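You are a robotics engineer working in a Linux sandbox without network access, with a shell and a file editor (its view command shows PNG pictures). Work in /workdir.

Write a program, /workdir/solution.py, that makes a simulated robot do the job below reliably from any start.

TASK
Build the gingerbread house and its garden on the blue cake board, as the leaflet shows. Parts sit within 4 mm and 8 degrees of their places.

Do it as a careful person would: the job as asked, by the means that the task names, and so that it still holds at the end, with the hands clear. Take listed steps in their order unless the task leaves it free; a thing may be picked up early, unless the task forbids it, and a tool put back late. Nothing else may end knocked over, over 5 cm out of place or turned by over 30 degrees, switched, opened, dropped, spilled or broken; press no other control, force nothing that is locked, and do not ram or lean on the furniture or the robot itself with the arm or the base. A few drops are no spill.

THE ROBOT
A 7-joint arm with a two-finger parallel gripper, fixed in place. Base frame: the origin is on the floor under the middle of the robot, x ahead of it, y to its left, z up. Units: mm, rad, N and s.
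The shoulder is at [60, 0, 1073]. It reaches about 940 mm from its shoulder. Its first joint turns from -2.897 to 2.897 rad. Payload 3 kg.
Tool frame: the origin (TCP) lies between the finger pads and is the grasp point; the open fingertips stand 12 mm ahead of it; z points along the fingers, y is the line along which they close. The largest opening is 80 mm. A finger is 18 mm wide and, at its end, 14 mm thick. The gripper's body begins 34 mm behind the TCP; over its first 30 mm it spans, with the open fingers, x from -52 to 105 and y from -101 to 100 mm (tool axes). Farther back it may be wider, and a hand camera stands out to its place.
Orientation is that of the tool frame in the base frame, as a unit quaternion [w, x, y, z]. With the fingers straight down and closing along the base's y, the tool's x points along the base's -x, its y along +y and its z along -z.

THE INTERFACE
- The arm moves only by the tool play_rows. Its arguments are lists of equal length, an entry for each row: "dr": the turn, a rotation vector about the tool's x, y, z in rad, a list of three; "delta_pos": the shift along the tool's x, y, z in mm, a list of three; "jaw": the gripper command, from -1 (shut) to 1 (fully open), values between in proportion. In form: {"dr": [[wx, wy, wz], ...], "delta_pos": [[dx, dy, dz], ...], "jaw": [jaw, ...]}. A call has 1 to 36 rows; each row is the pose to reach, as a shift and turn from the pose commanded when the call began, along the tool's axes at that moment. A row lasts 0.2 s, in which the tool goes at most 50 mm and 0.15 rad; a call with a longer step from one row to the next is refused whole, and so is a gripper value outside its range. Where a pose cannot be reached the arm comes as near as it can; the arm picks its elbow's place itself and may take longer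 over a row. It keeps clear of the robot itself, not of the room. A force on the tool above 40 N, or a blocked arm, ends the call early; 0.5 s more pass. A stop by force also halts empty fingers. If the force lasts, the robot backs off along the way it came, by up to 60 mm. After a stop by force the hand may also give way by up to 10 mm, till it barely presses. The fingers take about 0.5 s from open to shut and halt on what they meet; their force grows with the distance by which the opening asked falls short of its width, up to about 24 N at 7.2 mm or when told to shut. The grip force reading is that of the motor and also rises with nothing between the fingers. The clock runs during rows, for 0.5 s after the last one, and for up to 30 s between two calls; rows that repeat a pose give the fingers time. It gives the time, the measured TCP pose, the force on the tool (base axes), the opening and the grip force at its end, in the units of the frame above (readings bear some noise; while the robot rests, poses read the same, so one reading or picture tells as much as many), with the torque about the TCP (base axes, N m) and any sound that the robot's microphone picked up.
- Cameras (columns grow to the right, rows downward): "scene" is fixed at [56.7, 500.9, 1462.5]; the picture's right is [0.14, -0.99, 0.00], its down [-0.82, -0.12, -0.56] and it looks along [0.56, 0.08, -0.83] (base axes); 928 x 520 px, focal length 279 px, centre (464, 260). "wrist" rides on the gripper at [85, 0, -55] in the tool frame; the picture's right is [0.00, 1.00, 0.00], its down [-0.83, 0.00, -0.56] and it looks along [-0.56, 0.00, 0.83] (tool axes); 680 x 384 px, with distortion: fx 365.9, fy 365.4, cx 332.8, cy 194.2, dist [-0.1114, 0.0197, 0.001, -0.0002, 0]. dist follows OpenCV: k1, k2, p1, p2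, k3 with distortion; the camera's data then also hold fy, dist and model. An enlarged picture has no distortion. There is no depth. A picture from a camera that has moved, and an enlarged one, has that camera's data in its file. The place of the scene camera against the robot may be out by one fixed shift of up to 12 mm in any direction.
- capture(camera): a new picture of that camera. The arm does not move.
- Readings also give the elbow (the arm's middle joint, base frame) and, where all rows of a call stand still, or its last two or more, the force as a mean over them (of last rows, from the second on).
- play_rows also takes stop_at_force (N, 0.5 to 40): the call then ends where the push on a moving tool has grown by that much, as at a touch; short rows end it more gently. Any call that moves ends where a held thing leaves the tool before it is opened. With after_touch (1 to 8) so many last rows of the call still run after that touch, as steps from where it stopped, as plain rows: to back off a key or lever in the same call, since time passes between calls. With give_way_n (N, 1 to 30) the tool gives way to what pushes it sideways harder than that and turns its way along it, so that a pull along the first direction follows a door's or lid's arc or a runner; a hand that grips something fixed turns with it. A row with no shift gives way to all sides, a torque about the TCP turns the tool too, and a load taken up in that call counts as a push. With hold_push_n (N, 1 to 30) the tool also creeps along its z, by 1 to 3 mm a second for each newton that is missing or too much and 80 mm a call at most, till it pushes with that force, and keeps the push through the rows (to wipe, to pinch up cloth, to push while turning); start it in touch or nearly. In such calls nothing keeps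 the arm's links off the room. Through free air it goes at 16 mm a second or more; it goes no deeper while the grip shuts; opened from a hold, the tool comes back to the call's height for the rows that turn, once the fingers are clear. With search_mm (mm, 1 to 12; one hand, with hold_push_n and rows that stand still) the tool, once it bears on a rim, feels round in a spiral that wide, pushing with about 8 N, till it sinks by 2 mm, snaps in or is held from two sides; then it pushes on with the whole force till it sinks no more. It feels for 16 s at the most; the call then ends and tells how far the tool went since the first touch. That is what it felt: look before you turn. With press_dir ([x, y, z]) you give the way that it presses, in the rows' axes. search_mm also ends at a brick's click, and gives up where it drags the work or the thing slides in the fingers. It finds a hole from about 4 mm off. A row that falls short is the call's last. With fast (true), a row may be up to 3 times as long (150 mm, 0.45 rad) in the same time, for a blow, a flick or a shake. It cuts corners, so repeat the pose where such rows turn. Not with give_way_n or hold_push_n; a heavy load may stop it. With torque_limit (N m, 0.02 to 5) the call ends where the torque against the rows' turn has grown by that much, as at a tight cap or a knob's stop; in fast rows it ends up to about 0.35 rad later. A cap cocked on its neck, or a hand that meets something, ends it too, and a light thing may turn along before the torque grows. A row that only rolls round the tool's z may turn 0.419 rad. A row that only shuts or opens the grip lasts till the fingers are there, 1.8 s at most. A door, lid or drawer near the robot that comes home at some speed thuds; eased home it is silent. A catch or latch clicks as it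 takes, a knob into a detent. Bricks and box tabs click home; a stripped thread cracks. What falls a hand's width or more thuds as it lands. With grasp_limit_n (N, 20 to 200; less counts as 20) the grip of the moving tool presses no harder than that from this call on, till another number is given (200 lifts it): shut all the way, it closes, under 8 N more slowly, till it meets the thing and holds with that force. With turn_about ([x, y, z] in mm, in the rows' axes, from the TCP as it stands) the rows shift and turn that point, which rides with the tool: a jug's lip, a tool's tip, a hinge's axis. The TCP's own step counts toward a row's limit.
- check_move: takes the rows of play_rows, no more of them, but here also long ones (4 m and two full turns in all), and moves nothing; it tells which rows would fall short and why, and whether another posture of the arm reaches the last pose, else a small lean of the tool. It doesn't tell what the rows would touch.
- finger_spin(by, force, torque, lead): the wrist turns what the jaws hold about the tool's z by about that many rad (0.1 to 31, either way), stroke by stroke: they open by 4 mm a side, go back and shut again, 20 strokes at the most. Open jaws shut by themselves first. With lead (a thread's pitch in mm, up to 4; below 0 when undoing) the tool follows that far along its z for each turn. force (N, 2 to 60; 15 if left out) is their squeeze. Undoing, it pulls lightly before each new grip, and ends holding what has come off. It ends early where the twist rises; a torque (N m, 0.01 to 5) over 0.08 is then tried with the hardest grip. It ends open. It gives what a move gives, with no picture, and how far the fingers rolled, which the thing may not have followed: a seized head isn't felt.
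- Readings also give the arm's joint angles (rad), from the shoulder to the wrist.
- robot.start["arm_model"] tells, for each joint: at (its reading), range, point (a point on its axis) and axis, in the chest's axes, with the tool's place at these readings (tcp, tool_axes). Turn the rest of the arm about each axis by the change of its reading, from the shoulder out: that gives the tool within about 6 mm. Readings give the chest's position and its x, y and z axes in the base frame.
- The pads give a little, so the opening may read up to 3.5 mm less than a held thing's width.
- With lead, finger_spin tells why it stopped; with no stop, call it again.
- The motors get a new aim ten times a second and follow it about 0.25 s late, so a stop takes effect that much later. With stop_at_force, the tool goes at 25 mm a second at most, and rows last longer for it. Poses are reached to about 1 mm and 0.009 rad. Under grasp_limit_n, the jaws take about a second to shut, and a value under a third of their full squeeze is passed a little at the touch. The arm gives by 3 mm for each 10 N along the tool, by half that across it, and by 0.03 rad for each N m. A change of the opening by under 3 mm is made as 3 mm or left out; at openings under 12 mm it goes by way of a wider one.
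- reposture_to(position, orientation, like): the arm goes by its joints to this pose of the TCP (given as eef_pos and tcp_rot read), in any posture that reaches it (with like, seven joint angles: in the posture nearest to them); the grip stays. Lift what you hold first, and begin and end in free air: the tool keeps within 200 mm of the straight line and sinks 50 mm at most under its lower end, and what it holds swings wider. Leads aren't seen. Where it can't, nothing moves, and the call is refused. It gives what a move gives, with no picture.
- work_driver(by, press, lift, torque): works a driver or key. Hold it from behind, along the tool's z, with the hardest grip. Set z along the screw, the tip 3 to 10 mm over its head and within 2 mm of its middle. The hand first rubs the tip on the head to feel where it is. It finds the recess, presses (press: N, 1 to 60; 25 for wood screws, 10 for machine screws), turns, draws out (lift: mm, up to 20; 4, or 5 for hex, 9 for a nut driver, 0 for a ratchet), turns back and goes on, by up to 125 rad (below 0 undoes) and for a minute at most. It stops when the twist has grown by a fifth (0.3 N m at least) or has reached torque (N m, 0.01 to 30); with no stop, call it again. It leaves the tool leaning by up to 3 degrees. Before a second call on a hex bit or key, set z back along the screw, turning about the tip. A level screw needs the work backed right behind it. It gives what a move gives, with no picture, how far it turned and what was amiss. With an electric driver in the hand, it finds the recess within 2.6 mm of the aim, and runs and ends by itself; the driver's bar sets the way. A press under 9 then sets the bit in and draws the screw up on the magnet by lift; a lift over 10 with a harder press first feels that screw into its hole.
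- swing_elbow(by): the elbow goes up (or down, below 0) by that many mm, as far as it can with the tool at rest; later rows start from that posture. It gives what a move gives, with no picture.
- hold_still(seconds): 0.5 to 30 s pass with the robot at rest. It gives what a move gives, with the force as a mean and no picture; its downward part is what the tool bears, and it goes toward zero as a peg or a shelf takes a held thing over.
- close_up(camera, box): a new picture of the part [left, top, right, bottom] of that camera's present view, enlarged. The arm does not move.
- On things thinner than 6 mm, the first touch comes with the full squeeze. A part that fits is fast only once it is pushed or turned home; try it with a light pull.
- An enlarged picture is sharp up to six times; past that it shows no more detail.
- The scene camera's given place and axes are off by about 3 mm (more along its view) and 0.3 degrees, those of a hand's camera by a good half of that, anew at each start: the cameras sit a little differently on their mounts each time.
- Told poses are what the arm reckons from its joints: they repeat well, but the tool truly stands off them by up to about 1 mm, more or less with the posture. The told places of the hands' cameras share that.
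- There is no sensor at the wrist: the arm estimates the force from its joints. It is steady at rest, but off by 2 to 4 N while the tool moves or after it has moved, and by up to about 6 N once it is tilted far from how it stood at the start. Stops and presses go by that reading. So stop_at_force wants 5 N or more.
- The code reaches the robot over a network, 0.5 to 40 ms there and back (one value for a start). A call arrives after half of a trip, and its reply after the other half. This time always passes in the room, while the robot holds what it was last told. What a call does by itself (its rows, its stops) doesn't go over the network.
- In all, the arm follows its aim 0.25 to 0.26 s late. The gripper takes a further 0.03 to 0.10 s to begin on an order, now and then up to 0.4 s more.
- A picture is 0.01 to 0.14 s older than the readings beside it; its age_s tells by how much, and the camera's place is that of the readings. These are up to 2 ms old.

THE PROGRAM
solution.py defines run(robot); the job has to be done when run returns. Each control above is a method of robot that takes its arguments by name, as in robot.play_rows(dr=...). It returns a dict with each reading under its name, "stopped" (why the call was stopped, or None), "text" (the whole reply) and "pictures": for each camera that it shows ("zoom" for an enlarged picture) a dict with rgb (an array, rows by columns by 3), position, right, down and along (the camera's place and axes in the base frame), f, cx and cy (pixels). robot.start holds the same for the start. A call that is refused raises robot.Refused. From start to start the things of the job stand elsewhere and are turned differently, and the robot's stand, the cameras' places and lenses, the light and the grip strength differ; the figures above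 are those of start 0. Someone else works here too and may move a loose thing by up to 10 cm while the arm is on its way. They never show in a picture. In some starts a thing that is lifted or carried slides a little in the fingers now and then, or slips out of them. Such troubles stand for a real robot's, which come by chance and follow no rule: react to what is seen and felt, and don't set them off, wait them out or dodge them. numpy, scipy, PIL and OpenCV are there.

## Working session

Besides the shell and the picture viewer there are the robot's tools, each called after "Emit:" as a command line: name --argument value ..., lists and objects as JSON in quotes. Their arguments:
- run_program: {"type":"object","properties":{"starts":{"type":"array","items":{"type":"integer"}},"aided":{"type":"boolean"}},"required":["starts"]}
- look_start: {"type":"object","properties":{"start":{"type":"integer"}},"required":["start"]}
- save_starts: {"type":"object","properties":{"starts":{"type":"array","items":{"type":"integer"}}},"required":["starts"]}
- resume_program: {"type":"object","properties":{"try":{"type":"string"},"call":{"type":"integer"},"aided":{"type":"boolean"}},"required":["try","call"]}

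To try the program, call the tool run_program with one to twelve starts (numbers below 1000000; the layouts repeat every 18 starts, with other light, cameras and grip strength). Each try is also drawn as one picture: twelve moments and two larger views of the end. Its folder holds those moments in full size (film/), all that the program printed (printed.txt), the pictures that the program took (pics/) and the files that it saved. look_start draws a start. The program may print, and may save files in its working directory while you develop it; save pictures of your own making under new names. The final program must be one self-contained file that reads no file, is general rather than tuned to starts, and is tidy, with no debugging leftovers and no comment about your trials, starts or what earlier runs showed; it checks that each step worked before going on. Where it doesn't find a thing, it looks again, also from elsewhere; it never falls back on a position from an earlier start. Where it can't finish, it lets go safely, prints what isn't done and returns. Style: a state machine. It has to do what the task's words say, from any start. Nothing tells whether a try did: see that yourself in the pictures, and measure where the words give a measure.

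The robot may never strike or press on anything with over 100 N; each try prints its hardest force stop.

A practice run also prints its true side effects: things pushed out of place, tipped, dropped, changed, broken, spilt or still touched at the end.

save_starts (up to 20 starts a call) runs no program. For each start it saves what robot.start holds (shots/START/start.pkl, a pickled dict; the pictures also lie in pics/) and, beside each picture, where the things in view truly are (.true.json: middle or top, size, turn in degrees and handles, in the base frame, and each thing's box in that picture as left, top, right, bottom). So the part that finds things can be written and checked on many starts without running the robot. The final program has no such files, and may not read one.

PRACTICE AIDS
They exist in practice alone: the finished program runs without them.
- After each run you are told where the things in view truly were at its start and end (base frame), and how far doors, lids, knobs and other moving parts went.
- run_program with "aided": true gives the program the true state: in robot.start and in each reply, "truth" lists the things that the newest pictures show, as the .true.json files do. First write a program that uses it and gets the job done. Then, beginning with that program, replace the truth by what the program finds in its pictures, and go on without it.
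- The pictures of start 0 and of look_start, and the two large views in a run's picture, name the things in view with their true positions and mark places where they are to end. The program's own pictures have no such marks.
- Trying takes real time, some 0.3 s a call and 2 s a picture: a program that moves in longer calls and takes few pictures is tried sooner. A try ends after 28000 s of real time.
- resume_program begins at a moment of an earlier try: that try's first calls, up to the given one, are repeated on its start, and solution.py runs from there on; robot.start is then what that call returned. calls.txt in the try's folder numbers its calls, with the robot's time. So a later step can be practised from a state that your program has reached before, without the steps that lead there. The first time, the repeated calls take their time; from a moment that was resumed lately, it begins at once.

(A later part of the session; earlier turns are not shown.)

```bash
cd /workdir; wc -l src/*.py; cat src/d_arm.py
```

```text
   302 src/a_geometry.py
   169 src/b_shapes.py
   388 src/c_vision.py
   251 src/d_arm.py
   391 src/e_plan.py
   228 src/f_table.py
   483 src/g_job.py
  2212 total

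# ------------------------------------------------------------------------------ the arm

SHOULDER = np.array([60.0, 0.0, 1073.0])
FULL_STRETCH = 716.0            # from the shoulder to the wrist
CAMERA = pose((85, 0, -55), np.array([[0, -0.826, -0.564], [1, 0, 0], [0, -0.564, 0.826]]))
CAMERA_PITCH = rad(34.3)        # between the fingers and the camera's line of sight
PADS = pose((0, 0, 3))          # the middle of the pads
WHOLE = {'wrist': (0, 0, 680, 384), 'scene': (0, 0, 928, 520)}
MOST_ROWS = 30
PINCH = 0.65                    # how far under its width the jaws shut on a brittle thing


def pointing(yaw, tilt=0.0):
    """Fingers down with the camera looking toward yaw, then tilted toward where it looks."""
    return turned(Z, yaw) @ turned(Y, -tilt) @ pose(turn=np.diag([-1.0, 1.0, -1.0]))


def looking_at(target, yaw, pitch, distance):
    """The tool's pose from which the camera sees the target, pitch away from straight down."""
    T = pointing(yaw, pitch - CAMERA_PITCH)
    return shifted(T, target - apply(T @ CAMERA, Z * distance))


def bearing(point):
    return heading(point - SHOULDER)


def radius(point):
    return np.linalg.norm((point - SHOULDER)[:2])


def around_shoulder(angle, distance):
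    """The point of the table at this bearing and radius."""
    return np.r_[SHOULDER[:2] + distance * np.array([np.cos(angle), np.sin(angle)]), RACK_TOP]


def easy_pose(angle):
    """A pose high over the table at this bearing, with every joint well within its range."""
    return shifted(pointing(angle + np.pi / 4), around_shoulder(angle, 470) + Z * 270)


def raised(T, height, pull):
    """The pose T lifted to at least a height, and pulled toward the robot."""
    inward = -pull * unit((T[:3, 3] - SHOULDER) * [1, 1, 0])
    return shifted(T, inward + Z * max(height - T[2, 3], 0))


def posture(T):
    """With the elbow up: the wrist's distance from the shoulder, its bend, and its roll from mid-range."""
    x, z = T[:3, 0], T[:3, 2]
    line = T[:3, 3] - 207 * z - SHOULDER
    line -= 88 * unit(line - (line @ z) * z)
    stretch = np.linalg.norm(line)
    at_wrist = np.arccos(np.clip((393 ** 2 + stretch ** 2 - 327 ** 2) / (2 * 393 * stretch), -1, 1))
    pitch = np.arcsin(line[2] / stretch) - at_wrist - 0.21
    forearm = unit(line * [1, 1, 0]) * np.cos(pitch) + Z * np.sin(pitch)
    level, hinge = unit(np.cross(Z, line)), np.cross(forearm, z)
    side = np.sign(hinge @ level)
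    hinge = side * hinge + 0.6 * level
    roll = np.arctan2(z @ np.cross(hinge, x), hinge @ x)
    return stretch, side * np.arccos(forearm @ z), wrapped(0.75 * np.pi + roll)


def strain(T):
    """How awkward a pose is for the arm; infinite if it is out of the question."""
    stretch, bend, roll = posture(T)
    if stretch > FULL_STRETCH or bend < -0.55 or abs(roll) > 2.7:
        return np.inf
    return (max(stretch - 650, 0) / 25) ** 2 + (max(0.45 - bend, 0) / 0.35) ** 2 + (max(abs(roll) - 2, 0) / 0.35) ** 2


def sweep(A, B, stride, turn, eased=False):
    """Poses from A to B, a stride and a turn apart at most, the way round that the wrist allows."""
    def attitude(T):
        axis = np.cross(-Z, T[:3, 2])
        lean = unit(axis) * np.arctan2(np.linalg.norm(axis), -T[2, 2])
        return np.r_[T[:3, 3], lean, heading(-(pose(turn=-lean) @ T)[:3, 0])]

    start, change = attitude(A), attitude(B) - attitude(A)
    allowed = wrapped(bearing(B[:3, 3]) - bearing(A[:3, 3])) - (posture(B)[2] - posture(A)[2])
    change[6] = allowed + wrapped(change[6] - allowed) if gap(A, B)[1] > 0.3 else wrapped(change[6])
    count = max(np.linalg.norm(change[:3]) / stride, (np.linalg.norm(change[3:6]) + abs(change[6])) / turn, 1e-6)
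    shares = np.linspace(0, 1, int(np.ceil(count * 1.5 + 1 if eased else count)) + 1)[1:]
    shares = shares ** 2 * (3 - 2 * shares) if eased else shares
    return [pose(at[:3], at[3:6]) @ pointing(at[6]) for at in start + shares[:, None] * change]


class Arm:
    """Moves the tool, works the jaws and takes pictures."""

    def __init__(self, robot):
        self.robot = robot
        self.opening, self.pinching = 80.0, False
        self.hand = Body(hand_shape(80), np.eye(4))
        self.correction, self.gains = np.eye(4), np.ones(3)
        self._note(robot.start)
        self.commanded = self.T

    def _note(self, reply):
        self.width, self.grip_force = reply['width'], reply['grasp_force']
        self.force, self.elbow = np.array(reply['force']), np.array(reply['elbow'])
        self.hand.T = pose(reply['eef_pos'], Rotation.from_quat(np.roll(reply['tcp_rot'], -1)).as_matrix())
        self.hand.shape = hand_shape(round(self.width))
        self.wound = abs(reply['joint angles'][2]) > 1.3    # so that straight moves soon come to an end

    @property
    def T(self):
        return self.hand.T

    @property
    def holding(self):
        if self.pinching:
            return self.width > self.opening - 0.1
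        return self.grip_force > 0.7 and self.width > self.opening + 0.3

    def _rows(self, poses):
        steps = np.array([twist(inverse(self.commanded) @ T) for T in poses])
        for before, turn in zip(steps[:, 3:], steps[1:, 3:]):
            turn[:] = min(turn, turn - 2 * np.pi * unit(turn), key=lambda way: np.linalg.norm(way - before))
        return dict(delta_pos=steps[:, :3].tolist(), dr=steps[:, 3:].tolist(), jaw=[self.opening / 40 - 1] * len(poses))

    def _play(self, poses, **options):
        for some in np.array_split(np.array(poses), -(-len(poses) // MOST_ROWS)):
            held, reply = self.holding, self.robot.play_rows(**self._rows(some), **options)
            self._note(reply)
            if held and not self.holding and self.width > self.opening + 0.3:
                self._note(self.robot.hold_still(seconds=0.5))      # slack, but not shut: read the grip again
            # The joints stick and slip, so one reading tells only roughly what is commanded.
            self.commanded = self.T if reply['stopped'] else between(some[-1], self.T, 0.4)
            if reply['stopped']:
                return False
        return True

    def _through(self, goals, *pace):
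        return [T for A, B in zip([self.commanded, *goals], goals) for T in sweep(A, B, *pace)]

    def reaches(self, *goals):
        """Whether the arm can go through these poses in turn."""
        try:
            return 'would fall short' not in self.robot.check_move(**self._rows(self._through(goals, 400, 1.0)))
        except self.robot.Refused:
            return False

    def move(self, *goals):
        """Straight moves through free air; tells whether the arm arrived."""
        free = self._play(self._through(goals, 45, 0.14, True))
        distance, angle = gap(self.T, goals[-1])
        return free and distance < 6 and angle < 0.05

    def reposture(self, goal):
        """Goes by the joints to an easy pose, with the elbow up; tells whether the arm arrived."""
        try:
            self._note(self.robot.reposture_to(
                position=goal[:3, 3].tolist(), like=[bearing(goal[:3, 3]), -0.2, 0, 2.4, 0, 0.9, -0.8],
                orientation=np.roll(Rotation.from_matrix(goal[:3, :3]).as_quat(), 1).tolist()))
        except self.robot.Refused:
            return False
        self.commanded = self.T
        return gap(self.T, goal)[0] < 10

    def settle(self, goal, point=(0, 0, 0)):
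        """Goes to a pose close by, until a point that rides with the tool is well in its place."""
        for _ in range(4):
            miss = apply(goal, point) - apply(self.T, point)
            if np.linalg.norm(miss * [1, 1, 0.4]) < 0.55 and gap(self.T, goal)[1] < 0.009:
                break
            self.move(goal)

    def creep(self, shift, stride, force=6.0):
        """A slow straight shift that ends at a touch; tells whether it went all the way."""
        return self._play(sweep(self.commanded, shifted(self.commanded, shift), stride, 1), stop_at_force=force)

    def jaws(self, opening):
        self.opening, self.pinching = float(np.clip(opening, 0, 80)), False
        self._play([self.commanded] * 3)

    def jaws_miss(self, opening):
        """Works the jaws, and tells by how much they stand wider than asked."""
        self.jaws(opening)
        return self.width - opening

    def clasp(self, width, squeeze):
        """Shuts the jaws on a thing from close by, so that they meet it slowly."""
        self.jaws(width + 3)
        self.jaws(width - squeeze)

    def feel(self, width):
        """How wide a thing is that the pads may meet a little sooner than at this width."""
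        self.jaws(width + 4.3)
        felt = width + 0.3 + self.jaws_miss(width + 0.3)
        self.jaws(width + 9)
        return max(felt, width)

    def trim_jaws(self, width):
        """Readies the empty jaws for a pinch at this width.

        They step by whole millimetres from where they stand, and only a long stroke changes the odd fraction."""
        for stroke in range(40):
            misses = [self.jaws_miss(width - PINCH + wider) for wider in (14, 10, 7, 3)]
            if np.abs(misses).max() < 0.35 and abs(np.mean(misses)) < 0.16:
                break
            self.jaws(4 + stroke * 2.7 % 7)

    def pinch(self, width):
        """Shuts trimmed jaws on a brittle thing by their least step, which ends a hair under its width."""
        if abs(self.jaws_miss(width - PINCH + 3)) < 0.38:
            self.jaws(width - 0.2)
            self.pinching = True

    def feed(self, shift):
        """A shift by steps so short that it ends before a touch breaks anything; tells the push along the jaws."""
        steps, forces = int(np.linalg.norm(shift) / 1.1) + 1, []
        for _ in range(steps):
            free = self.creep(shift / steps, 2)
            forces.append(self.force)
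            push = self.force - np.median(forces[:3], axis=0)
            sideways = push @ self.T[:3, 1]
            if not free or max(push[2], abs(sideways)) > 1.9:
                break
        return sideways

    def raise_elbow(self):
        """Brings the elbow back over the line to the wrist if it has strayed to the side."""
        wrist = apply(self.T, Z * -207)
        if abs((self.elbow - SHOULDER) @ unit(np.cross(Z, wrist - SHOULDER))) > 45:
            self._note(self.robot.swing_elbow(by=100))

    def look(self, camera='wrist', box=None):
        """An undistorted picture of a part of the camera's view, by default of all."""
        reply = self.robot.close_up(camera=camera, box=[int(edge) for edge in box or WHOLE[camera]])
        picture, hand = reply['pictures']['zoom'], Body(self.hand.shape, self.T)
        return View(picture, hand, self.correction, self.gains) if camera == 'wrist' else View(picture, hand)

    def look_closer(self, body, whole, margin):
        """An enlarged picture of a body that the whole view shows, in a list; none if it would gain nothing."""
        pixels, depth = whole.project(apply(body.T, body.shape.wires))
        shown = whole.holds(pixels)
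        if not shown.any():
            return []
        # The raw picture, in which the box is given, has a longer focal length at its middle.
        flat = (pixels[shown] - whole.middle) / whole.focal
        pixels = whole.middle + 366 * flat * (1 - 0.1 * np.minimum((flat ** 2).sum(1, keepdims=True), 1))
        low, high = pixels.min(0), pixels.max(0)
        share = max(((high - low + 2 * margin * 366 / depth[shown].min()) / whole.size).max(), 1 / 4)
        if share > 0.8:
            return []
        size = np.array(WHOLE['wrist'][2:])
        corner = np.clip((low + high - share * size) / 2, 0, (1 - share) * size)
        return [self.look(box=[*corner, *(corner + share * size)])]
```

```bash
cd /workdir; sed -n 1,330p src/g_job.py
```

```text
# ------------------------------------------------------------------------------ the job

MOST_TRIES = 10     # for each seat
MOST_SEARCHES = 5   # for a part that cannot be found or taken
SWAYS = (0, 0.5, -0.5, 0.25, -0.25, 0)      # each of them looks from other sides
# Where a part that catches is tried next: along the camera's view, in which it is seen least well, and across.
NUDGES = [(0, 0), (0, 0), (-1.4, 0), (1.4, 0), (0, 1), (0, -1), (-2.6, 0), (2.6, 0),
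          (-1.2, 1.4), (1.2, -1.4), (-1.2, -1.4), (1.2, 1.4)]


class Job:
    """The state machine: each state is a method that returns the next one."""

    def __init__(self, robot):
        self.arm, self.table = Arm(robot), Table()
        self.steps = leaflet_steps(self.table.board)
        self.part, self.plan = None, None
        self.views = []         # pictures that the next state goes on with
        self.guesses = []       # where a part that went missing may be
        self.way_out = []       # the shifts that lift the part
        self.gates = []         # those that the part in the hand has still to pass
        self.attempts = 0       # at the first of them
        self.yielded = 0.0      # by how much its aim gives way, along the jaws, to what it has touched there
        self.board_searches = 0

    def run(self):
        state = self.find_board
        try:
            while state:
                state = state()
        except self.arm.robot.Refused as refusal:
            print(f'The robot refused a call: {refusal}')
            if self.load:
                self.set_down()
            self.finish()

    # -- helpers

    @property
    def seats(self):
        return [seat for step in self.steps for seat in step]

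    @property
    def open_seats(self):
        """The free seats of the first step that is not done."""
        return next(filter(None, ([seat for seat in step if not seat.part] for step in self.steps)), [])

    @property
    def load(self):
        return next(iter(self.table.riders(self.arm.hand)), None)

    def follow_route(self, goal):
        path = route(self.arm.hand, self.load, goal, self.table.bodies)
        if not (path and self.arm.reaches(*path) and self.arm.move(*path)):
            return False
        self.arm.raise_elbow()
        return True

    def travel(self, goal):
        """Goes to a pose round everything that is known; tells whether it arrived.

        Where the joints do not allow that, it goes by way of an easy pose."""
        if self.follow_route(goal):
            return True
        if self.load and not self.arm.holding:
            return False
        stop = easy_pose(bearing(self.arm.T[:3, 3]))
        if self.arm.wound or not self.arm.reaches(stop):
            return self.unwind() and self.follow_route(goal)
        return self.arm.reaches(stop, goal) and self.follow_route(stop) and self.follow_route(goal)

    def unwind(self):
        """Frees an arm that has wound up or flipped its wrist: up into free air, and from there by the joints."""
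        stops = [raised(self.arm.T, height, pull) for height in (1020, 980, 940) for pull in (0, 80, 160)]
        return any(map(self.follow_route, stops)) and self.arm.reposture(easy_pose(bearing(self.arm.T[:3, 3])))

    def view_of(self, target, swing=0.0, pitch=0.35, distance=440):
        """A picture of a point in a list, if need be from nearer the robot; it is empty if the arm cannot get there."""
        for ease in (0, 0.25, 0.5):
            if self.travel(looking_at(target, bearing(target) + swing * (1 - ease), pitch + ease, distance)):
                return [self.arm.look()]
        return []

    def look_at(self, body, margin=8):
        """The whole view from where the hand is, and an enlarged one of a body."""
        whole = self.arm.look()
        return [whole, *self.arm.look_closer(body, whole, margin)]

    def first_workable(self, candidates):
        for plan in itertools.islice(candidates, 60):
            fetch = [] if self.load else [plan.pick(HOVER), plan.pick(), plan.pick(HOVER)]
            if self.arm.reaches(easy_pose(bearing(plan.part.centre)), *fetch, plan.place(HOVER), plan.place()):
                return plan
        return None

    def detours(self, part, places, seats):
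        """Plans that bring a part to a place where it can be taken anew, with a grip that suits one of the seats."""
        @functools.cache
        def useful(place):
            onward = plans([Part(part.name, place.T)], seats, self.table.others(part))
            return not place.has(part) and self.first_workable(onward)
        return plans([part], places, self.table.bodies, useful=useful)

    def ways(self, parts, seats):
        """Series of plans that bring one of the parts nearer to one of the seats, the most direct first."""
        table = self.table
        yield plans(parts, seats, table.bodies)
        for part in parts:
            parking = table.parking(part)
            if part.fallen:
                yield plans([part], parking, table.bodies)
                yield self.detours(part, table.beds(part, 1), parking)
            else:
                yield self.detours(part, parking, seats)
        for other in table.riders(None):
            if other not in parts and clearance(other, parts, 30) < 30:
                away = [spot for spot in table.parking(other) if clearance(Body(other.shape, spot.T), parts, 50) == 50]
                yield plans([other], away, table.bodies)

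    # -- states that find things

    def find_board(self):
        arm, table = self.arm, self.table
        self.board_searches += 1
        table.locate(table.board, [arm.look('scene')], SHOULDER, 1200)
        arm.move(shifted(arm.T, Z * max(1100 - arm.T[2, 3], 0)))
        guesses = [table.board.centre] * table.board.found
        guesses += [around_shoulder(angle, 580) for angle in bearing(arm.T[:3, 3]) + np.arange(0, -3, -0.6)]
        for guess in guesses:
            self.views = self.view_of(guess)
            if table.locate(table.board, self.views, guess, 600):
                arm.gains = arm.gains * white_balance(table.board, self.views)
                self.views[0].adjust(arm.correction, arm.gains)
                return self.find_leaflet
        return self.finish

    def find_leaflet(self):
        table, middle = self.table, self.table.board.centre
        behind = around_shoulder(bearing(middle), radius(middle) + 220) + Z * 130
        for swing in (0, 0.4, -0.4):
            if table.locate(table.leaflet, self.views + self.view_of(behind, swing, 1.0, 480), middle, 450):
                break
        return self.calibrate_camera

    def calibrate_camera(self):
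        arm, table = self.arm, self.table
        close = [view for swing, pitch in ((1.1, 0.6), (0, 0.1), (-1.1, 0.6))
                 for view in self.view_of(table.board.centre, swing, pitch, 260)]
        if fit(table.board, self.views + close, table.bodies, FLAT, 10) < 0.6 * SEEN:
            return self.find_board if self.board_searches < 3 else self.finish
        arm.correction = calibrate(table.board, self.views + close, table.bodies)
        return self.survey

    def survey(self):
        """Looks to both sides of the board for whatever has not been found."""
        table, middle = self.table, self.table.board.centre
        for swing, farther in ((0.6, 0), (0.9, 0), (0.4, 150), (0.3, -150)):
            missing = [body for body in (table.rack, *table.riders(None), table.tray) if not body.found]
            if not missing:
                break
            for side in (-1, 1):
                self.views += self.view_of(around_shoulder(bearing(middle) + side * swing, radius(middle) + farther))
            for body in missing:
                table.locate(body, self.views, middle, 600)
        table.map_cloth(self.views)
        return self.choose

    def scan(self):
        """Looks over the whole table for a part that is missing."""
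        table, part, middle = self.table, self.part, self.table.board.centre
        for swings, farther in (((0.6, 0, -0.6), 0), ((-0.9, -0.3, 0.3, 0.9), -120), ((0.45, -0.45), 120)):
            views = [view for swing in swings
                     for view in self.view_of(around_shoulder(bearing(middle) + swing, radius(middle) + farther),
                                              2 * SWAYS[part.searches - 1])]
            if table.identify(part, views, [seat.T for seat in table.slots(part)], middle, 600):
                return self.examine
        return self.choose

    def seek(self):
        """Looks from three sides for a part that is not where it was taken to be."""
        table, part = self.table, self.part
        middle = np.r_[part.centre[:2], RACK_TOP + 20]
        anew = SWAYS[part.searches]
        views = [view for swing in (0, 1.1, -1.1) for view in self.view_of(middle, swing + anew, 0.5 - anew / 3, 330)]
        for body in (table.board, table.rack, table.tray):
            if np.linalg.norm(body.centre - middle) < 220 and not table.follow(body, views, 6):
                table.locate(body, views, body.centre, 350)
        if table.identify(part, views, [part.T, *self.guesses], middle, 220):
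            return self.examine
        self.guesses = []
        return self.choose

    def examine(self):
        """Looks closely at how the part that was sought stands or lies."""
        table, part = self.table, self.part
        middle, views = part.centre, []
        for swing in np.array([-0.9, 0.9]) + SWAYS[part.searches]:
            for whole in self.view_of(middle, swing, 0.65, 260):
                views += self.arm.look_closer(part, whole, 20) or [whole]
        guesses = [part.T, *(T for T in self.guesses if gap(T, part.T)[0] < 40)]
        table.identify(part, views, guesses, middle, part.shape.radius + 30)
        for seat in self.open_seats:
            if seat.has(part):
                seat.part = part
        self.guesses = []
        return self.choose

    # -- states that fetch a part

    def choose(self):
        table, seats = self.table, [seat for seat in self.open_seats if seat.tries < MOST_TRIES]
        if not seats:
            return self.finish
        if self.arm.wound:
            self.unwind()
        used = [seat.part for seat in self.seats]
        parts = [part for part in table.parts if part not in used and part.name in [seat.name for seat in seats]]
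        doubtful = min(parts, key=lambda part: (part.found, part.searches, part.T[2, 2]))
        # A part that is missing may lie in the way of the others, so it is looked for first.
        ready = [part for part in parts if part.found and (doubtful.found or doubtful.searches) and table.way_out(part)]
        plan = next(filter(None, map(self.first_workable, self.ways(ready, seats))), None)
        if plan:
            self.part, self.plan = plan.part, plan
            plan.part.picks.append(plan.pick())
            (plan.seat if plan.seat in seats else seats[0]).tries += 1
            return self.approach
        if doubtful.searches == MOST_SEARCHES:
            return self.finish
        self.part = doubtful
        doubtful.searches += 1
        return self.seek if doubtful.found else self.scan

    def approach(self):
        arm, table, plan, part = self.arm, self.table, self.plan, self.plan.part
        if part.kind.brittle:
            arm.trim_jaws(plan.grip.width)
        arm.jaws(plan.pick_opening)
        if not self.travel(plan.pick(HOVER)):
            return self.choose
        expected, self.views = part.T, self.look_at(part)
        if part.carrier:
            table.follow(part.carrier, self.views, 6)
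            seen = table.refit(part, self.views, SNUG, 3)
        else:
            seen = table.refit_loose(part, self.views)
        if not seen:
            return self.seek
        self.way_out = table.way_out(part)
        return self.grasp if self.way_out and gap(part.T, expected)[0] < 8 else self.choose

    def grasp(self):
        arm, table, plan, part = self.arm, self.table, self.plan, self.plan.part
        height = plan.depth + 8
        arm.move(plan.pick(height))
        views = self.look_at(part)
        if not table.refit(part, views, np.multiply(SNUG, 0.6), 2.5):
            return self.seek
        if not part.carrier:
            table.refit_loose(part, self.views + views)
        arm.settle(plan.pick(height))
        if arm.creep(-part.rise * height, 3):
            arm.settle(plan.pick())
        if gap(arm.T, plan.pick())[0] < 3:      # the fingertips may just touch what a part lies on
            if part.kind.brittle:
                arm.pinch(plan.grip.width)
            else:
                arm.clasp(arm.feel(plan.grip.width) if part.kind.capped else plan.grip.width, part.kind.squeeze)
            if arm.holding and arm.width < plan.grip.width + 2.4:
                self.guesses, part.searches = [part.T], 0
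                # The pads centre and square the part; its other errors stay.
                error = twist(inverse(plan.pick()) @ arm.T) * [1, 0, 1, 0, 1, 0]
                part.put(arm.T @ inverse(plan.grip.pose @ pose(error[:3], error[3:])), arm.hand)
                return self.lift
            arm.jaws(plan.pick_opening)
        arm.creep(part.rise * height, 4, 8)
        return self.seek

    def lift(self):
        for shift in self.way_out:
            self.arm.creep(shift, 3 if shift is self.way_out[0] else 5, 10)
            if not self.arm.holding:
                return self.lost
        return self.carry

    def lost(self):
        """The part has slipped out of the fingers."""
        arm, plan, part = self.arm, self.plan, self.plan.part
        self.guesses.append(plan.seated)
        fallen = shifted(part.T, Z * (RACK_TOP - part.T[2, 3]))
        part.put(min(fallen, *self.guesses, key=lambda T: gap(T, fallen)[0] + 30 * (T is fallen)), None)
        arm.jaws(plan.pick_opening)
        arm.creep(Z * 50, 5, 10)
        return self.seek

    # -- states that set a part in

    def target(self, height, aside=0.0, swivel=0.0):
        """The tool's pose that holds the part at a height over its seat."""
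        return self.plan.over(height) @ pose(Y * aside, Z * swivel) @ inverse(self.load.local)

    def height(self):
        """How high the part in the hand is over its seat."""
        way = self.plan.way
        return (self.load.T - self.plan.over())[:3, 3] @ way / (way @ way)

    def go_to_height(self, height):
        """Tells whether the part in the hand got there without a touch."""
        return abs(height - self.height()) < 1 or self.arm.creep(self.plan.way * (height - self.height()), 4, 9)

    def go_to_gate(self):
        """Brings the part to just over the next gate; one that touches sooner hangs lower than it was taken to."""
        top, first = self.gates[0].top, self.gates[0] is self.plan.seat.gates[0]
        if not self.go_to_height(top + 3) and first and top + 3 < self.height() < top + 15:
            self.load.T = shifted(self.load.T, Z * (top + 0.5 - self.height()))
            self.go_to_height(top + 3)

    def lookout(self):
        """The height from which the part in the hand and its seat are first looked at."""
        heights = self.plan.seat.gates[0].top + np.arange(25, 101, 15)
        return next((height for height in heights if self.plan.hidden(height, self.table.bodies) < 0.25), heights[0])

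    def easiest(self, *poses):
        """Of poses of the tool, the one that suits the arm best and leaves the hand the most room."""
        obstacles = self.table.others(self.load)
        return min(poses, key=lambda T: strain(T) - clearance(Body(self.arm.hand.shape, T), obstacles, 10))

    def entry(self, height):
        """The target for the next attempt at a gate, turned as that asks, the way that is nearest."""
        along, across = NUDGES[self.attempts]
```

```bash
cd /workdir; sed -n 330,490p src/g_job.py; cat src/f_table.py
```

```text
        along, across = NUDGES[self.attempts]
        poses = [self.target(height, swivel=side * self.gates[0].swivel) for side in (-1, 1)]
        nearest = min(poses, key=lambda T: gap(T, self.arm.T)[1])
        return shifted(nearest, apply(turned(Z, heading(-nearest[:3, 0])), (along, across + self.yielded, 0)))

    def watch(self):
        """Refits the part in the hand and its seat to fresh pictures; tells whether the seat's base was seen."""
        arm, table, part, seat = self.arm, self.table, self.load, self.plan.seat
        views = self.look_at(part, 14)
        table.refit_held(part, self.plan.grip.squash, views, arm.T @ PADS, self.attempts > 0)
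        seen = seat.base is TABLE or table.follow(seat.base, views[:1])
        if seat.mate:
            table.refit(seat.mate.part, views, (0.3, 0.5, 0.1, 0.003, 0.002, 0.005), 2.5)
        return seen

    def sound(self):
        """Sets the part down on its socket's rim, to square it and to feel how far it hangs from the fingers."""
        rim, part = self.gates[0].top, self.load
        self.go_to_height(rim + 16)
        self.arm.settle(self.easiest(self.target(rim + 16, 5), self.target(rim + 16, -5)))
        if not self.arm.creep(self.plan.way * -20, 1.5, 7):
            part.T = shifted(part.T, Z * (rim + 0.5 - self.height()))
        self.go_to_height(rim + 5)

    def carry(self):
        table, seat = self.table, self.plan.seat
        self.gates, self.attempts, self.yielded = list(seat.gates), 0, 0.0
        for looked_again in (False, True):
            height, swivel = self.lookout(), self.gates[0].swivel
            arrived = self.travel(self.easiest(self.target(height, swivel=swivel), self.target(height, swivel=-swivel)))
            if not self.arm.holding:
                return self.lost
            if not arrived:
                return self.put_back
            if self.watch() or looked_again:
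                break
            views = self.view_of(seat.base.centre) + self.view_of(seat.base.centre, 0.8)
            if not (table.follow(seat.base, views, 8) or table.locate(seat.base, views, seat.base.centre, 350)):
                return self.put_back
        return self.insert

    def insert(self):
        arm, plan, gate = self.arm, self.plan, self.gates[0]
        self.go_to_gate()
        self.watch()
        self.go_to_gate()
        arm.settle(self.entry(gate.top + 3), self.load.local[:3, 3])
        goal = gate.passed - 2.5 if self.gates[1:] else 0 if plan.part.kind.drop else -2
        way_in = plan.way * (goal - self.height())
        if plan.part.kind.brittle:
            self.yielded += np.clip(0.4 * arm.feed(way_in), -0.8, 0.8)
        else:
            arm.creep(way_in, 1.5, 9)
        if not arm.holding:
            return self.lost
        self.watch()
        if self.height() > gate.passed:
            return self.back_off
        self.gates, self.attempts = self.gates[1:], 0
        if not self.gates:
            return self.release
        arm.settle(self.target(self.height()))
        return self.insert

    def back_off(self):
        """The part has stopped short: it has caught on something, or hangs lower than it was taken to."""
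        seat = self.plan.seat
        self.attempts += 1
        if self.attempts == len(NUDGES):
            self.go_to_height(seat.gates[0].top + 15)
            return self.put_back
        if seat.rim and not self.gates[1:] and self.attempts % 4 == 1 and not self.load.kind.brittle:
            self.sound()
        if self.gates[0] is seat.gates[0]:
            self.go_to_height(self.lookout())
            self.watch()
        return self.insert if self.arm.holding else self.lost

    def put_back(self):
        """Finds a place to park the part in the hand."""
        table, plan = self.table, self.plan
        if not self.arm.holding:
            return self.lost
        if plan.seat not in self.seats:
            return self.set_down
        # A round part stands by itself, and need not be fitted into anything.
        places = table.beds(plan.part, 0) if plan.part.kind.symmetry > 2 else table.parking(plan.part)
        parking = self.first_workable(plans([plan.part], places, table.bodies, plan.grip))
        if not parking:
            return self.set_down
        self.plan = parking
        return self.carry

    def set_down(self):
        """Lowers the part until it rests on whatever is under it, and lets go."""
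        arm, plan, part = self.arm, self.plan, self.plan.part
        arm.creep(Z * (TABLE_TOP - 3 - apply(part.T, part.shape.corners)[:, 2].min()), 4, 7)
        arm.jaws(plan.grip.width + 9)
        part.put(part.T, None)
        arm.creep(Z * (plan.depth + 12), 4, 8)
        return self.seek

    def release(self):
        arm, plan = self.arm, self.plan
        arm.jaws(plan.place_opening)
        plan.part.put(plan.seated, None if plan.seat.base is TABLE else plan.seat.base)
        self.guesses = []
        arm.creep(plan.way * (plan.depth + 12), 4, 8)
        return self.check

    def check(self):
        """Looks from two sides whether the part sits in its place now that it is let go."""
        arm, table, plan, part = self.arm, self.table, self.plan, self.plan.part
        views = []
        for _ in range(2):
            if any(map(self.travel, viewpoints(part, arm.T, table.bodies, views))):
                views += self.look_at(part)
        if part.carrier:
            table.follow(part.carrier, views)
        if not table.confirm(part, views, plan.seated):
            part.put(plan.seated, None)
        elif plan.seat.has(part):
            plan.seat.part = part
            return self.choose
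        elif part.kind.squat and plan.seat in self.seats and gap(part.T, plan.seated)[0] < 6 and self.attempts < 3:
            return self.coax
        self.guesses = [plan.seated]
        return self.seek

    def coax(self):
        """Drags a part that is perched on its socket's rim toward its low side, so that it drops in."""
        arm, plan, part = self.arm, self.plan, self.plan.part
        self.attempts += 1
        if not self.travel(plan.place(30)):
            return self.seek
        self.table.follow(plan.seat.base, [arm.look()])
        arm.settle(plan.place(30))
        if not arm.creep(plan.way * -30, 3):
            arm.creep(plan.way * 30, 4, 8)
            return self.seek
        arm.settle(plan.place())
        arm.clasp(plan.grip.width, part.kind.squeeze)
        forward = unit(arm.T[:3, 0] * [1, 1, 0])
        arm.creep(forward * np.copysign(3, forward @ part.T[:3, 2]), 1, 9)
        return self.release

    def finish(self):
        self.travel(easy_pose(bearing(self.arm.T[:3, 3])))
        undone = [seat.name for seat in self.seats if not seat.part]
        print('Not done: ' + ', '.join(undone) if undone else 'The house and its garden are built.')


def run(robot):
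    Job(robot).run()

# ------------------------------------------------------------------------------ the table

LOOSE_PARTS = ('roof', 'roof', 'chimney', 'orange gumdrop', 'purple gumdrop', 'yellow gumdrop')
RESTING_LEVELS = (TABLE_TOP + 2, RACK_TOP + 2, RACK_TOP + 12)
LOOSE_LEVELS = (TABLE_TOP + 1, TRAY_FLOOR + 1)      # from close by, every level looks a little high
SEEN = 0.42     # the support from which a fit is believed

# How far a body's pose may be off, as twists in its own frame.
FLAT = (8, 8, 0, 0, 0, 0.08)
SNUG = (1, 1, 0.2, 0.008, 0.003, 0.02)
SHIFTED = (4, 4, 2, 0.003, 0.003, 0.1)
FREE = (4, 4, 4, 0.1, 0.1, 0.1)
ANYHOW = [(FREE, 9, 0)]


def fits_for(part):
    """The ways to fit a part from a guess: spread, reach, and the credit for keeping to the guess."""
    return [(FREE, 7, 0.04)] if part.kind.squat else [(SNUG, 3, 0.07), (SHIFTED, 7, 0.04), *ANYHOW]


def levelled(T, height):
    return pose((*T[:2, 3], height), Z * heading(T[:3, 0]))


class Table:
    """What stands on the table and where, as far as the pictures have shown it."""

    def __init__(self):
        self.board, self.leaflet = Body(board_shape()), Body(leaflet_shape())
        self.rack, self.tray = Body(rack_shape()), Body(tray_shape())
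        self.levels = {self.board: BOARD_TOP, self.leaflet: TABLE_TOP, self.rack: RACK_TOP, self.tray: TABLE_TOP}
        self.parts = [Part(name, self.rack.T @ pose((x, y, 0)), self.rack)
                      for name, (_, _, places) in RACK_SLOTS.items() for x, y in places]
        self.parts += map(Part, LOOSE_PARTS)
        self.bodies = [TABLE, *self.levels, *self.parts]
        self.cloth = np.zeros((0, 3))

    def riders(self, body):
        return [part for part in self.parts if part.carrier is body]

    def others(self, body):
        return [other for other in self.bodies if other is not body]

    def under(self, point):
        """The board or the rack, if the point is over one of them."""
        bases = [self.board, self.rack]
        return [*bases, None][cast(bases, point + Z * 50, -Z[None])[1][0]]

    def way_out(self, part):
        """The first shifts that lift a part, if need be out from under an overhang; None if it is pinned down."""
        others = [other for other in self.parts if other is not part]
        least, loose = min(clearance(part, others, 0), -0.5) - 1.5, part.rise * 16

        def free(*shifts):
            stops = np.cumsum([0 * Z, *shifts], 0)
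            return all(clearance(Body(part.shape, shifted(part.T, at)), others, 0) > least
                       for start, end in zip(stops, stops[1:]) for at in np.linspace(start, end, 8))

        if not free(loose, Z * 70):
            for distance, up, yaw in itertools.product((15, 30, 45), (loose, loose / 3), ALL_ROUND[::2]):
                aside = apply(turned(Z, yaw), X * distance)
                if free(up, aside, Z * 80) and free(up, 1.4 * aside):
                    return [up, 1.4 * aside, Z * 41 - up]
        return [loose, Z * 25] if free(loose) else None

    def map_cloth(self, views):
        """Notes the points at which the views show nothing but the bare table cloth."""
        grid = np.mgrid[-760:760:8, -760:760:8, :1].transpose(3, 1, 2, 0)[0] + [*SHOULDER[:2], TABLE_TOP]
        bare = np.zeros(grid.shape[:2], np.uint8)
        for view in views:
            pixels, _ = view.project(grid)
            bare |= view.holds(pixels, 3) & (likeness(tones(view.sample(pixels)), CLOTH) > 0.5)
        self.cloth = grid[cv2.erode(bare, np.ones((3, 3))) > 0]

    def vacant(self, part, seats):
        """The seats that nothing else is near."""
        others = [body for body in self.bodies if body not in (part, TABLE, self.tray)]
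        return [seat for seat in seats
                if clearance(Body(part.shape, seat.T), [body for body in others if body is not seat.base], 13) > 12]

    def beds(self, part, share):
        """Free places on the tray or the cloth for a part that stands (share 0), lies (1), or is let go in between."""
        turns = [pose(turn=np.multiply(share, fall)) for fall in part.kind.falls[:None if share else 1]]
        yaws = [yaw for yaw in ALL_ROUND[::2] if share or yaw < 2 * np.pi / part.kind.symmetry]
        rests = [turned(Z, yaw) @ lying(part.shape, pose(-apply(turn, part.shape.centre) * [1, 1, 0]) @ turn, 0)
                 for turn in turns for yaw in yaws]
        outlines = np.array([apply(rest, part.shape.wires[::3]) for rest in rests]) * [1, 1, 0]
        floor = apply(self.tray.T, np.mgrid[-92:93:8, -136:137:8, 4:5].reshape(3, -1).T)
        flat = KDTree(np.vstack([self.cloth, floor]))
        things = [apply(body.T, body.shape.corners) for body in (self.leaflet, *self.parts) if body is not part]
        room = KDTree(np.vstack(things)).query(flat.data)[0]
        merits = np.minimum(room, 110) - np.abs(np.linalg.norm((flat.data - SHOULDER)[:, :2], axis=1) - 540) / 3
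        spots, beds = [], []
        for spot in flat.data[np.argsort(-merits)[:2500:2]]:
            if len(spots) < 14 and all(np.linalg.norm(spot - other) > 40 for other in spots):
                fitting = flat.query(outlines + spot)[0].max(1) < 6
                if fitting.mean() >= 0.5:
                    spots.append(spot)
                    beds += [shifted(rest, spot) for rest in itertools.compress(rests, fitting)]
        return self.vacant(part, [Seat(part.name, TABLE, inverse(TABLE.T) @ T, [Gate(10, 2)], rim=False, way=T[2, :3],
                                       cost=2 + (gap(T, self.board.T)[0] / 330) ** 4) for T in beds])

    def slots(self, part):
        """The free slots of the rack that a part fits into."""
        length, width, _ = RACK_SLOTS.get(part.name, (np.inf, np.inf, None))
        return self.vacant(part, [Seat(part.name, self.rack, pose((x, y, 0)), [Gate(11, 4.5)])
                                  for half_x, half_y, places in RACK_SLOTS.values()
                                  if half_x >= length and half_y >= width for x, y in places])

    def parking(self, part):
        """Free places where a part can stand for a while."""
        return self.slots(part) + self.beds(part, 0.2 * (part.fallen and part.kind.stout))

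    def locate(self, body, views, middle, within):
        """Searches the views for an upright body within a distance of a point; tells whether it is there."""
        if not views:
            return False
        group = [body, *self.riders(body)]
        known = [other for other in self.bodies if other not in group]
        yaws = np.linspace(-np.pi, np.pi, 100)
        if body is self.leaflet:
            yaws = bearing(middle) - np.pi / 2 + yaws / 4.5
        rests = [pose(Z * self.levels.get(body, TABLE_TOP + 2), Z * yaw) for yaw in yaws]
        spread = FLAT if body in self.levels else (5, 5, 2, 0, 0, 0.1)
        found = [(0, body.T)]
        for merit, body.T in Clues(group, views, known, middle, within).search(rests):
            support = fit(body, views, known, spread, np.clip(body.shape.radius / 7, 6, 20), group[1:])
            if support > SEEN:
                found.append((support * merit, body.T))
        body.T = max(found, key=lambda pair: pair[0])[1]
        return len(found) > 1

    def trials(self, part, views, guesses, fits):
        """Fits a part from each guess in each way, and tells the credit and the pose that come of it.

        An upright pose gets the benefit of the doubt; one that runs into other things or floats does not."""
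        others = self.others(part)
        for guess, (spread, reach, credit) in itertools.product(guesses, fits):
            part.T = guess
            credit += fit(part, views, others, spread, reach) - 0.06 * part.fallen
            room, cores = clearance(part, others, 10), apply(part.T, part.shape.centres)
            buried = any(other.shape.distance(apply(inverse(other.T), cores), 0) < -1 for other in others)
            yield credit - 0.1 * max(-room - 2.5, 0) - 0.02 * max(room - 3, 0) - buried, part.T

    def adopt(self, part, credit, T):
        """Puts a part in a pose if that is credible, and tells whether it is."""
        if part.kind.symmetry > 2:
            T = T @ turned(Z, heading(T[2]) - np.pi / 2)    # a round part's x is kept level
        part.put(*((T, self.under(apply(T, part.shape.centre))) if credit > SEEN else (NOWHERE, None)))
        return credit > SEEN

    def confirm(self, part, views, guess):
        """Puts a part where the views show it close to a guess; tells whether they do."""
        return self.adopt(part, *max(self.trials(part, views, [guess], fits_for(part)), key=lambda pair: pair[0]))

    def identify(self, part, views, guesses, middle, within):
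        """Finds how a part stands or lies, near a guess or within a distance of a point; tells whether it is there."""
        if not views:
            return False
        clues = Clues([part], views, self.others(part), middle, within)

        def sightings(turns, tumbling, wanted):
            rests = [turned(Z, CHANCE.uniform(0, 2 * np.pi)) @ lying(part.shape, pose(turn=turn), level)
                     for turn in turns for level in RESTING_LEVELS]
            return [T for _, T in clues.search(rests, tumbling, wanted)]

        def best(found):
            credits, gains = np.array([credit for credit, _ in found]), clues.scores(np.array([T for _, T in found]))[0]
            return found[np.argmax(credits + (credits > SEEN) + 0.3 * np.maximum(gains, 0) / max(gains.max(), 0.02))]

        upright, on_face = [0 * X] * 60, [ON_FACE] * 60
        askew = (sightings(upright, True, 2) + sightings(on_face, True, 2)
                 + sightings(Rotation.random(170, CHANCE).as_rotvec(), True, 4))
        found = [(0, NOWHERE), *self.trials(part, views, guesses + sightings(upright, False, 2), fits_for(part)),
                 *self.trials(part, views, askew, ANYHOW)]
        core = pose(np.average(part.shape.centres, 0, part.shape.radii ** 3))
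        flips = [best(found)[1] @ core @ pose(turn=np.pi * axis) @ inverse(core) for axis in (0 * X, X, Y, Z)]
        return self.adopt(part, *best([*found, *self.trials(part, views, flips, ANYHOW)]))

    def follow(self, body, views, reach=4):
        """Refits the board, the rack or the tray; tells whether it is where it was taken to be."""
        before = body.T = levelled(body.T, self.levels[body])
        spread = (reach / 2, reach / 2, 0.5, 0.001, 0.001, reach / 300)
        if fit(body, views, self.bodies, spread, reach, self.riders(body)) < SEEN:
            body.T = before
            return False
        return True

    def refit(self, part, views, spread, reach):
        """Refits a part; tells whether it is where it was taken to be."""
        before = part.T
        if fit(part, views, self.bodies, spread, reach) < SEEN:
            part.T = before
            return False
        return True

    def refit_loose(self, part, views):
        """Refits a loose part, which stands level unless it rests on a rim."""
        if not self.refit(part, views, (3, 3, 2, 0.06, 0.06, 0.08), 6):
            return False
        free = part.T
        part.T = levelled(free, min(LOOSE_LEVELS, key=lambda level: abs(level - free[2, 3])))
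        distance, angle = gap(part.T, free)
        # The pictures tell little of a squat part's lean and height.
        lean, height = (0.16, 0.05) if part.kind.squat else (0.07, 0.5)
        if distance > 3 or angle > lean or not self.refit(part, views, (1, 1, height, 0.003, 0.003, 0.04), 3):
            part.T = free
        return True

    def refit_held(self, part, squash, views, pads, caught):
        """Refits the part in the fingers if it has clearly slid or swung between the pads.

        Once it has caught on something, a small gain is believed too, if the fit is clean."""
        shape = part.shape.squashed(inverse(part.T) @ pads, squash)

        def best(slides, spread, reach):
            bodies = [Body(shape, shifted(part.T, -Z * slide)) for slide in slides]
            found = [(fit(body, views, self.others(part), spread, reach, frame=pads), body.T) for body in bodies]
            return max(found, key=lambda pair: pair[0] - 0.004 * gap(part.T, pair[1])[0])

        as_held, _ = best([0], (0.05, 0.1, 0.05, 0.0005, 0.0005, 0.0005), 4)
        support, T = best((0, -4, 4, 8, 12, 16), (0.5, 0.25, 1.5, part.kind.rock, 0.03, 0.004), 4)
        if support <= 0.6:      # it may have slid so far that it dangles
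            support, T = best((0, 8, 16, 24), (1, 0.25, 2, 0.04, 0.05, 0.01), 7)
            part.T = T if support > 0.8 else part.T
        elif support - as_held > (min(0.06, 0.6 * (1 - support)) if caught else part.kind.doubt):
            part.T = T
```

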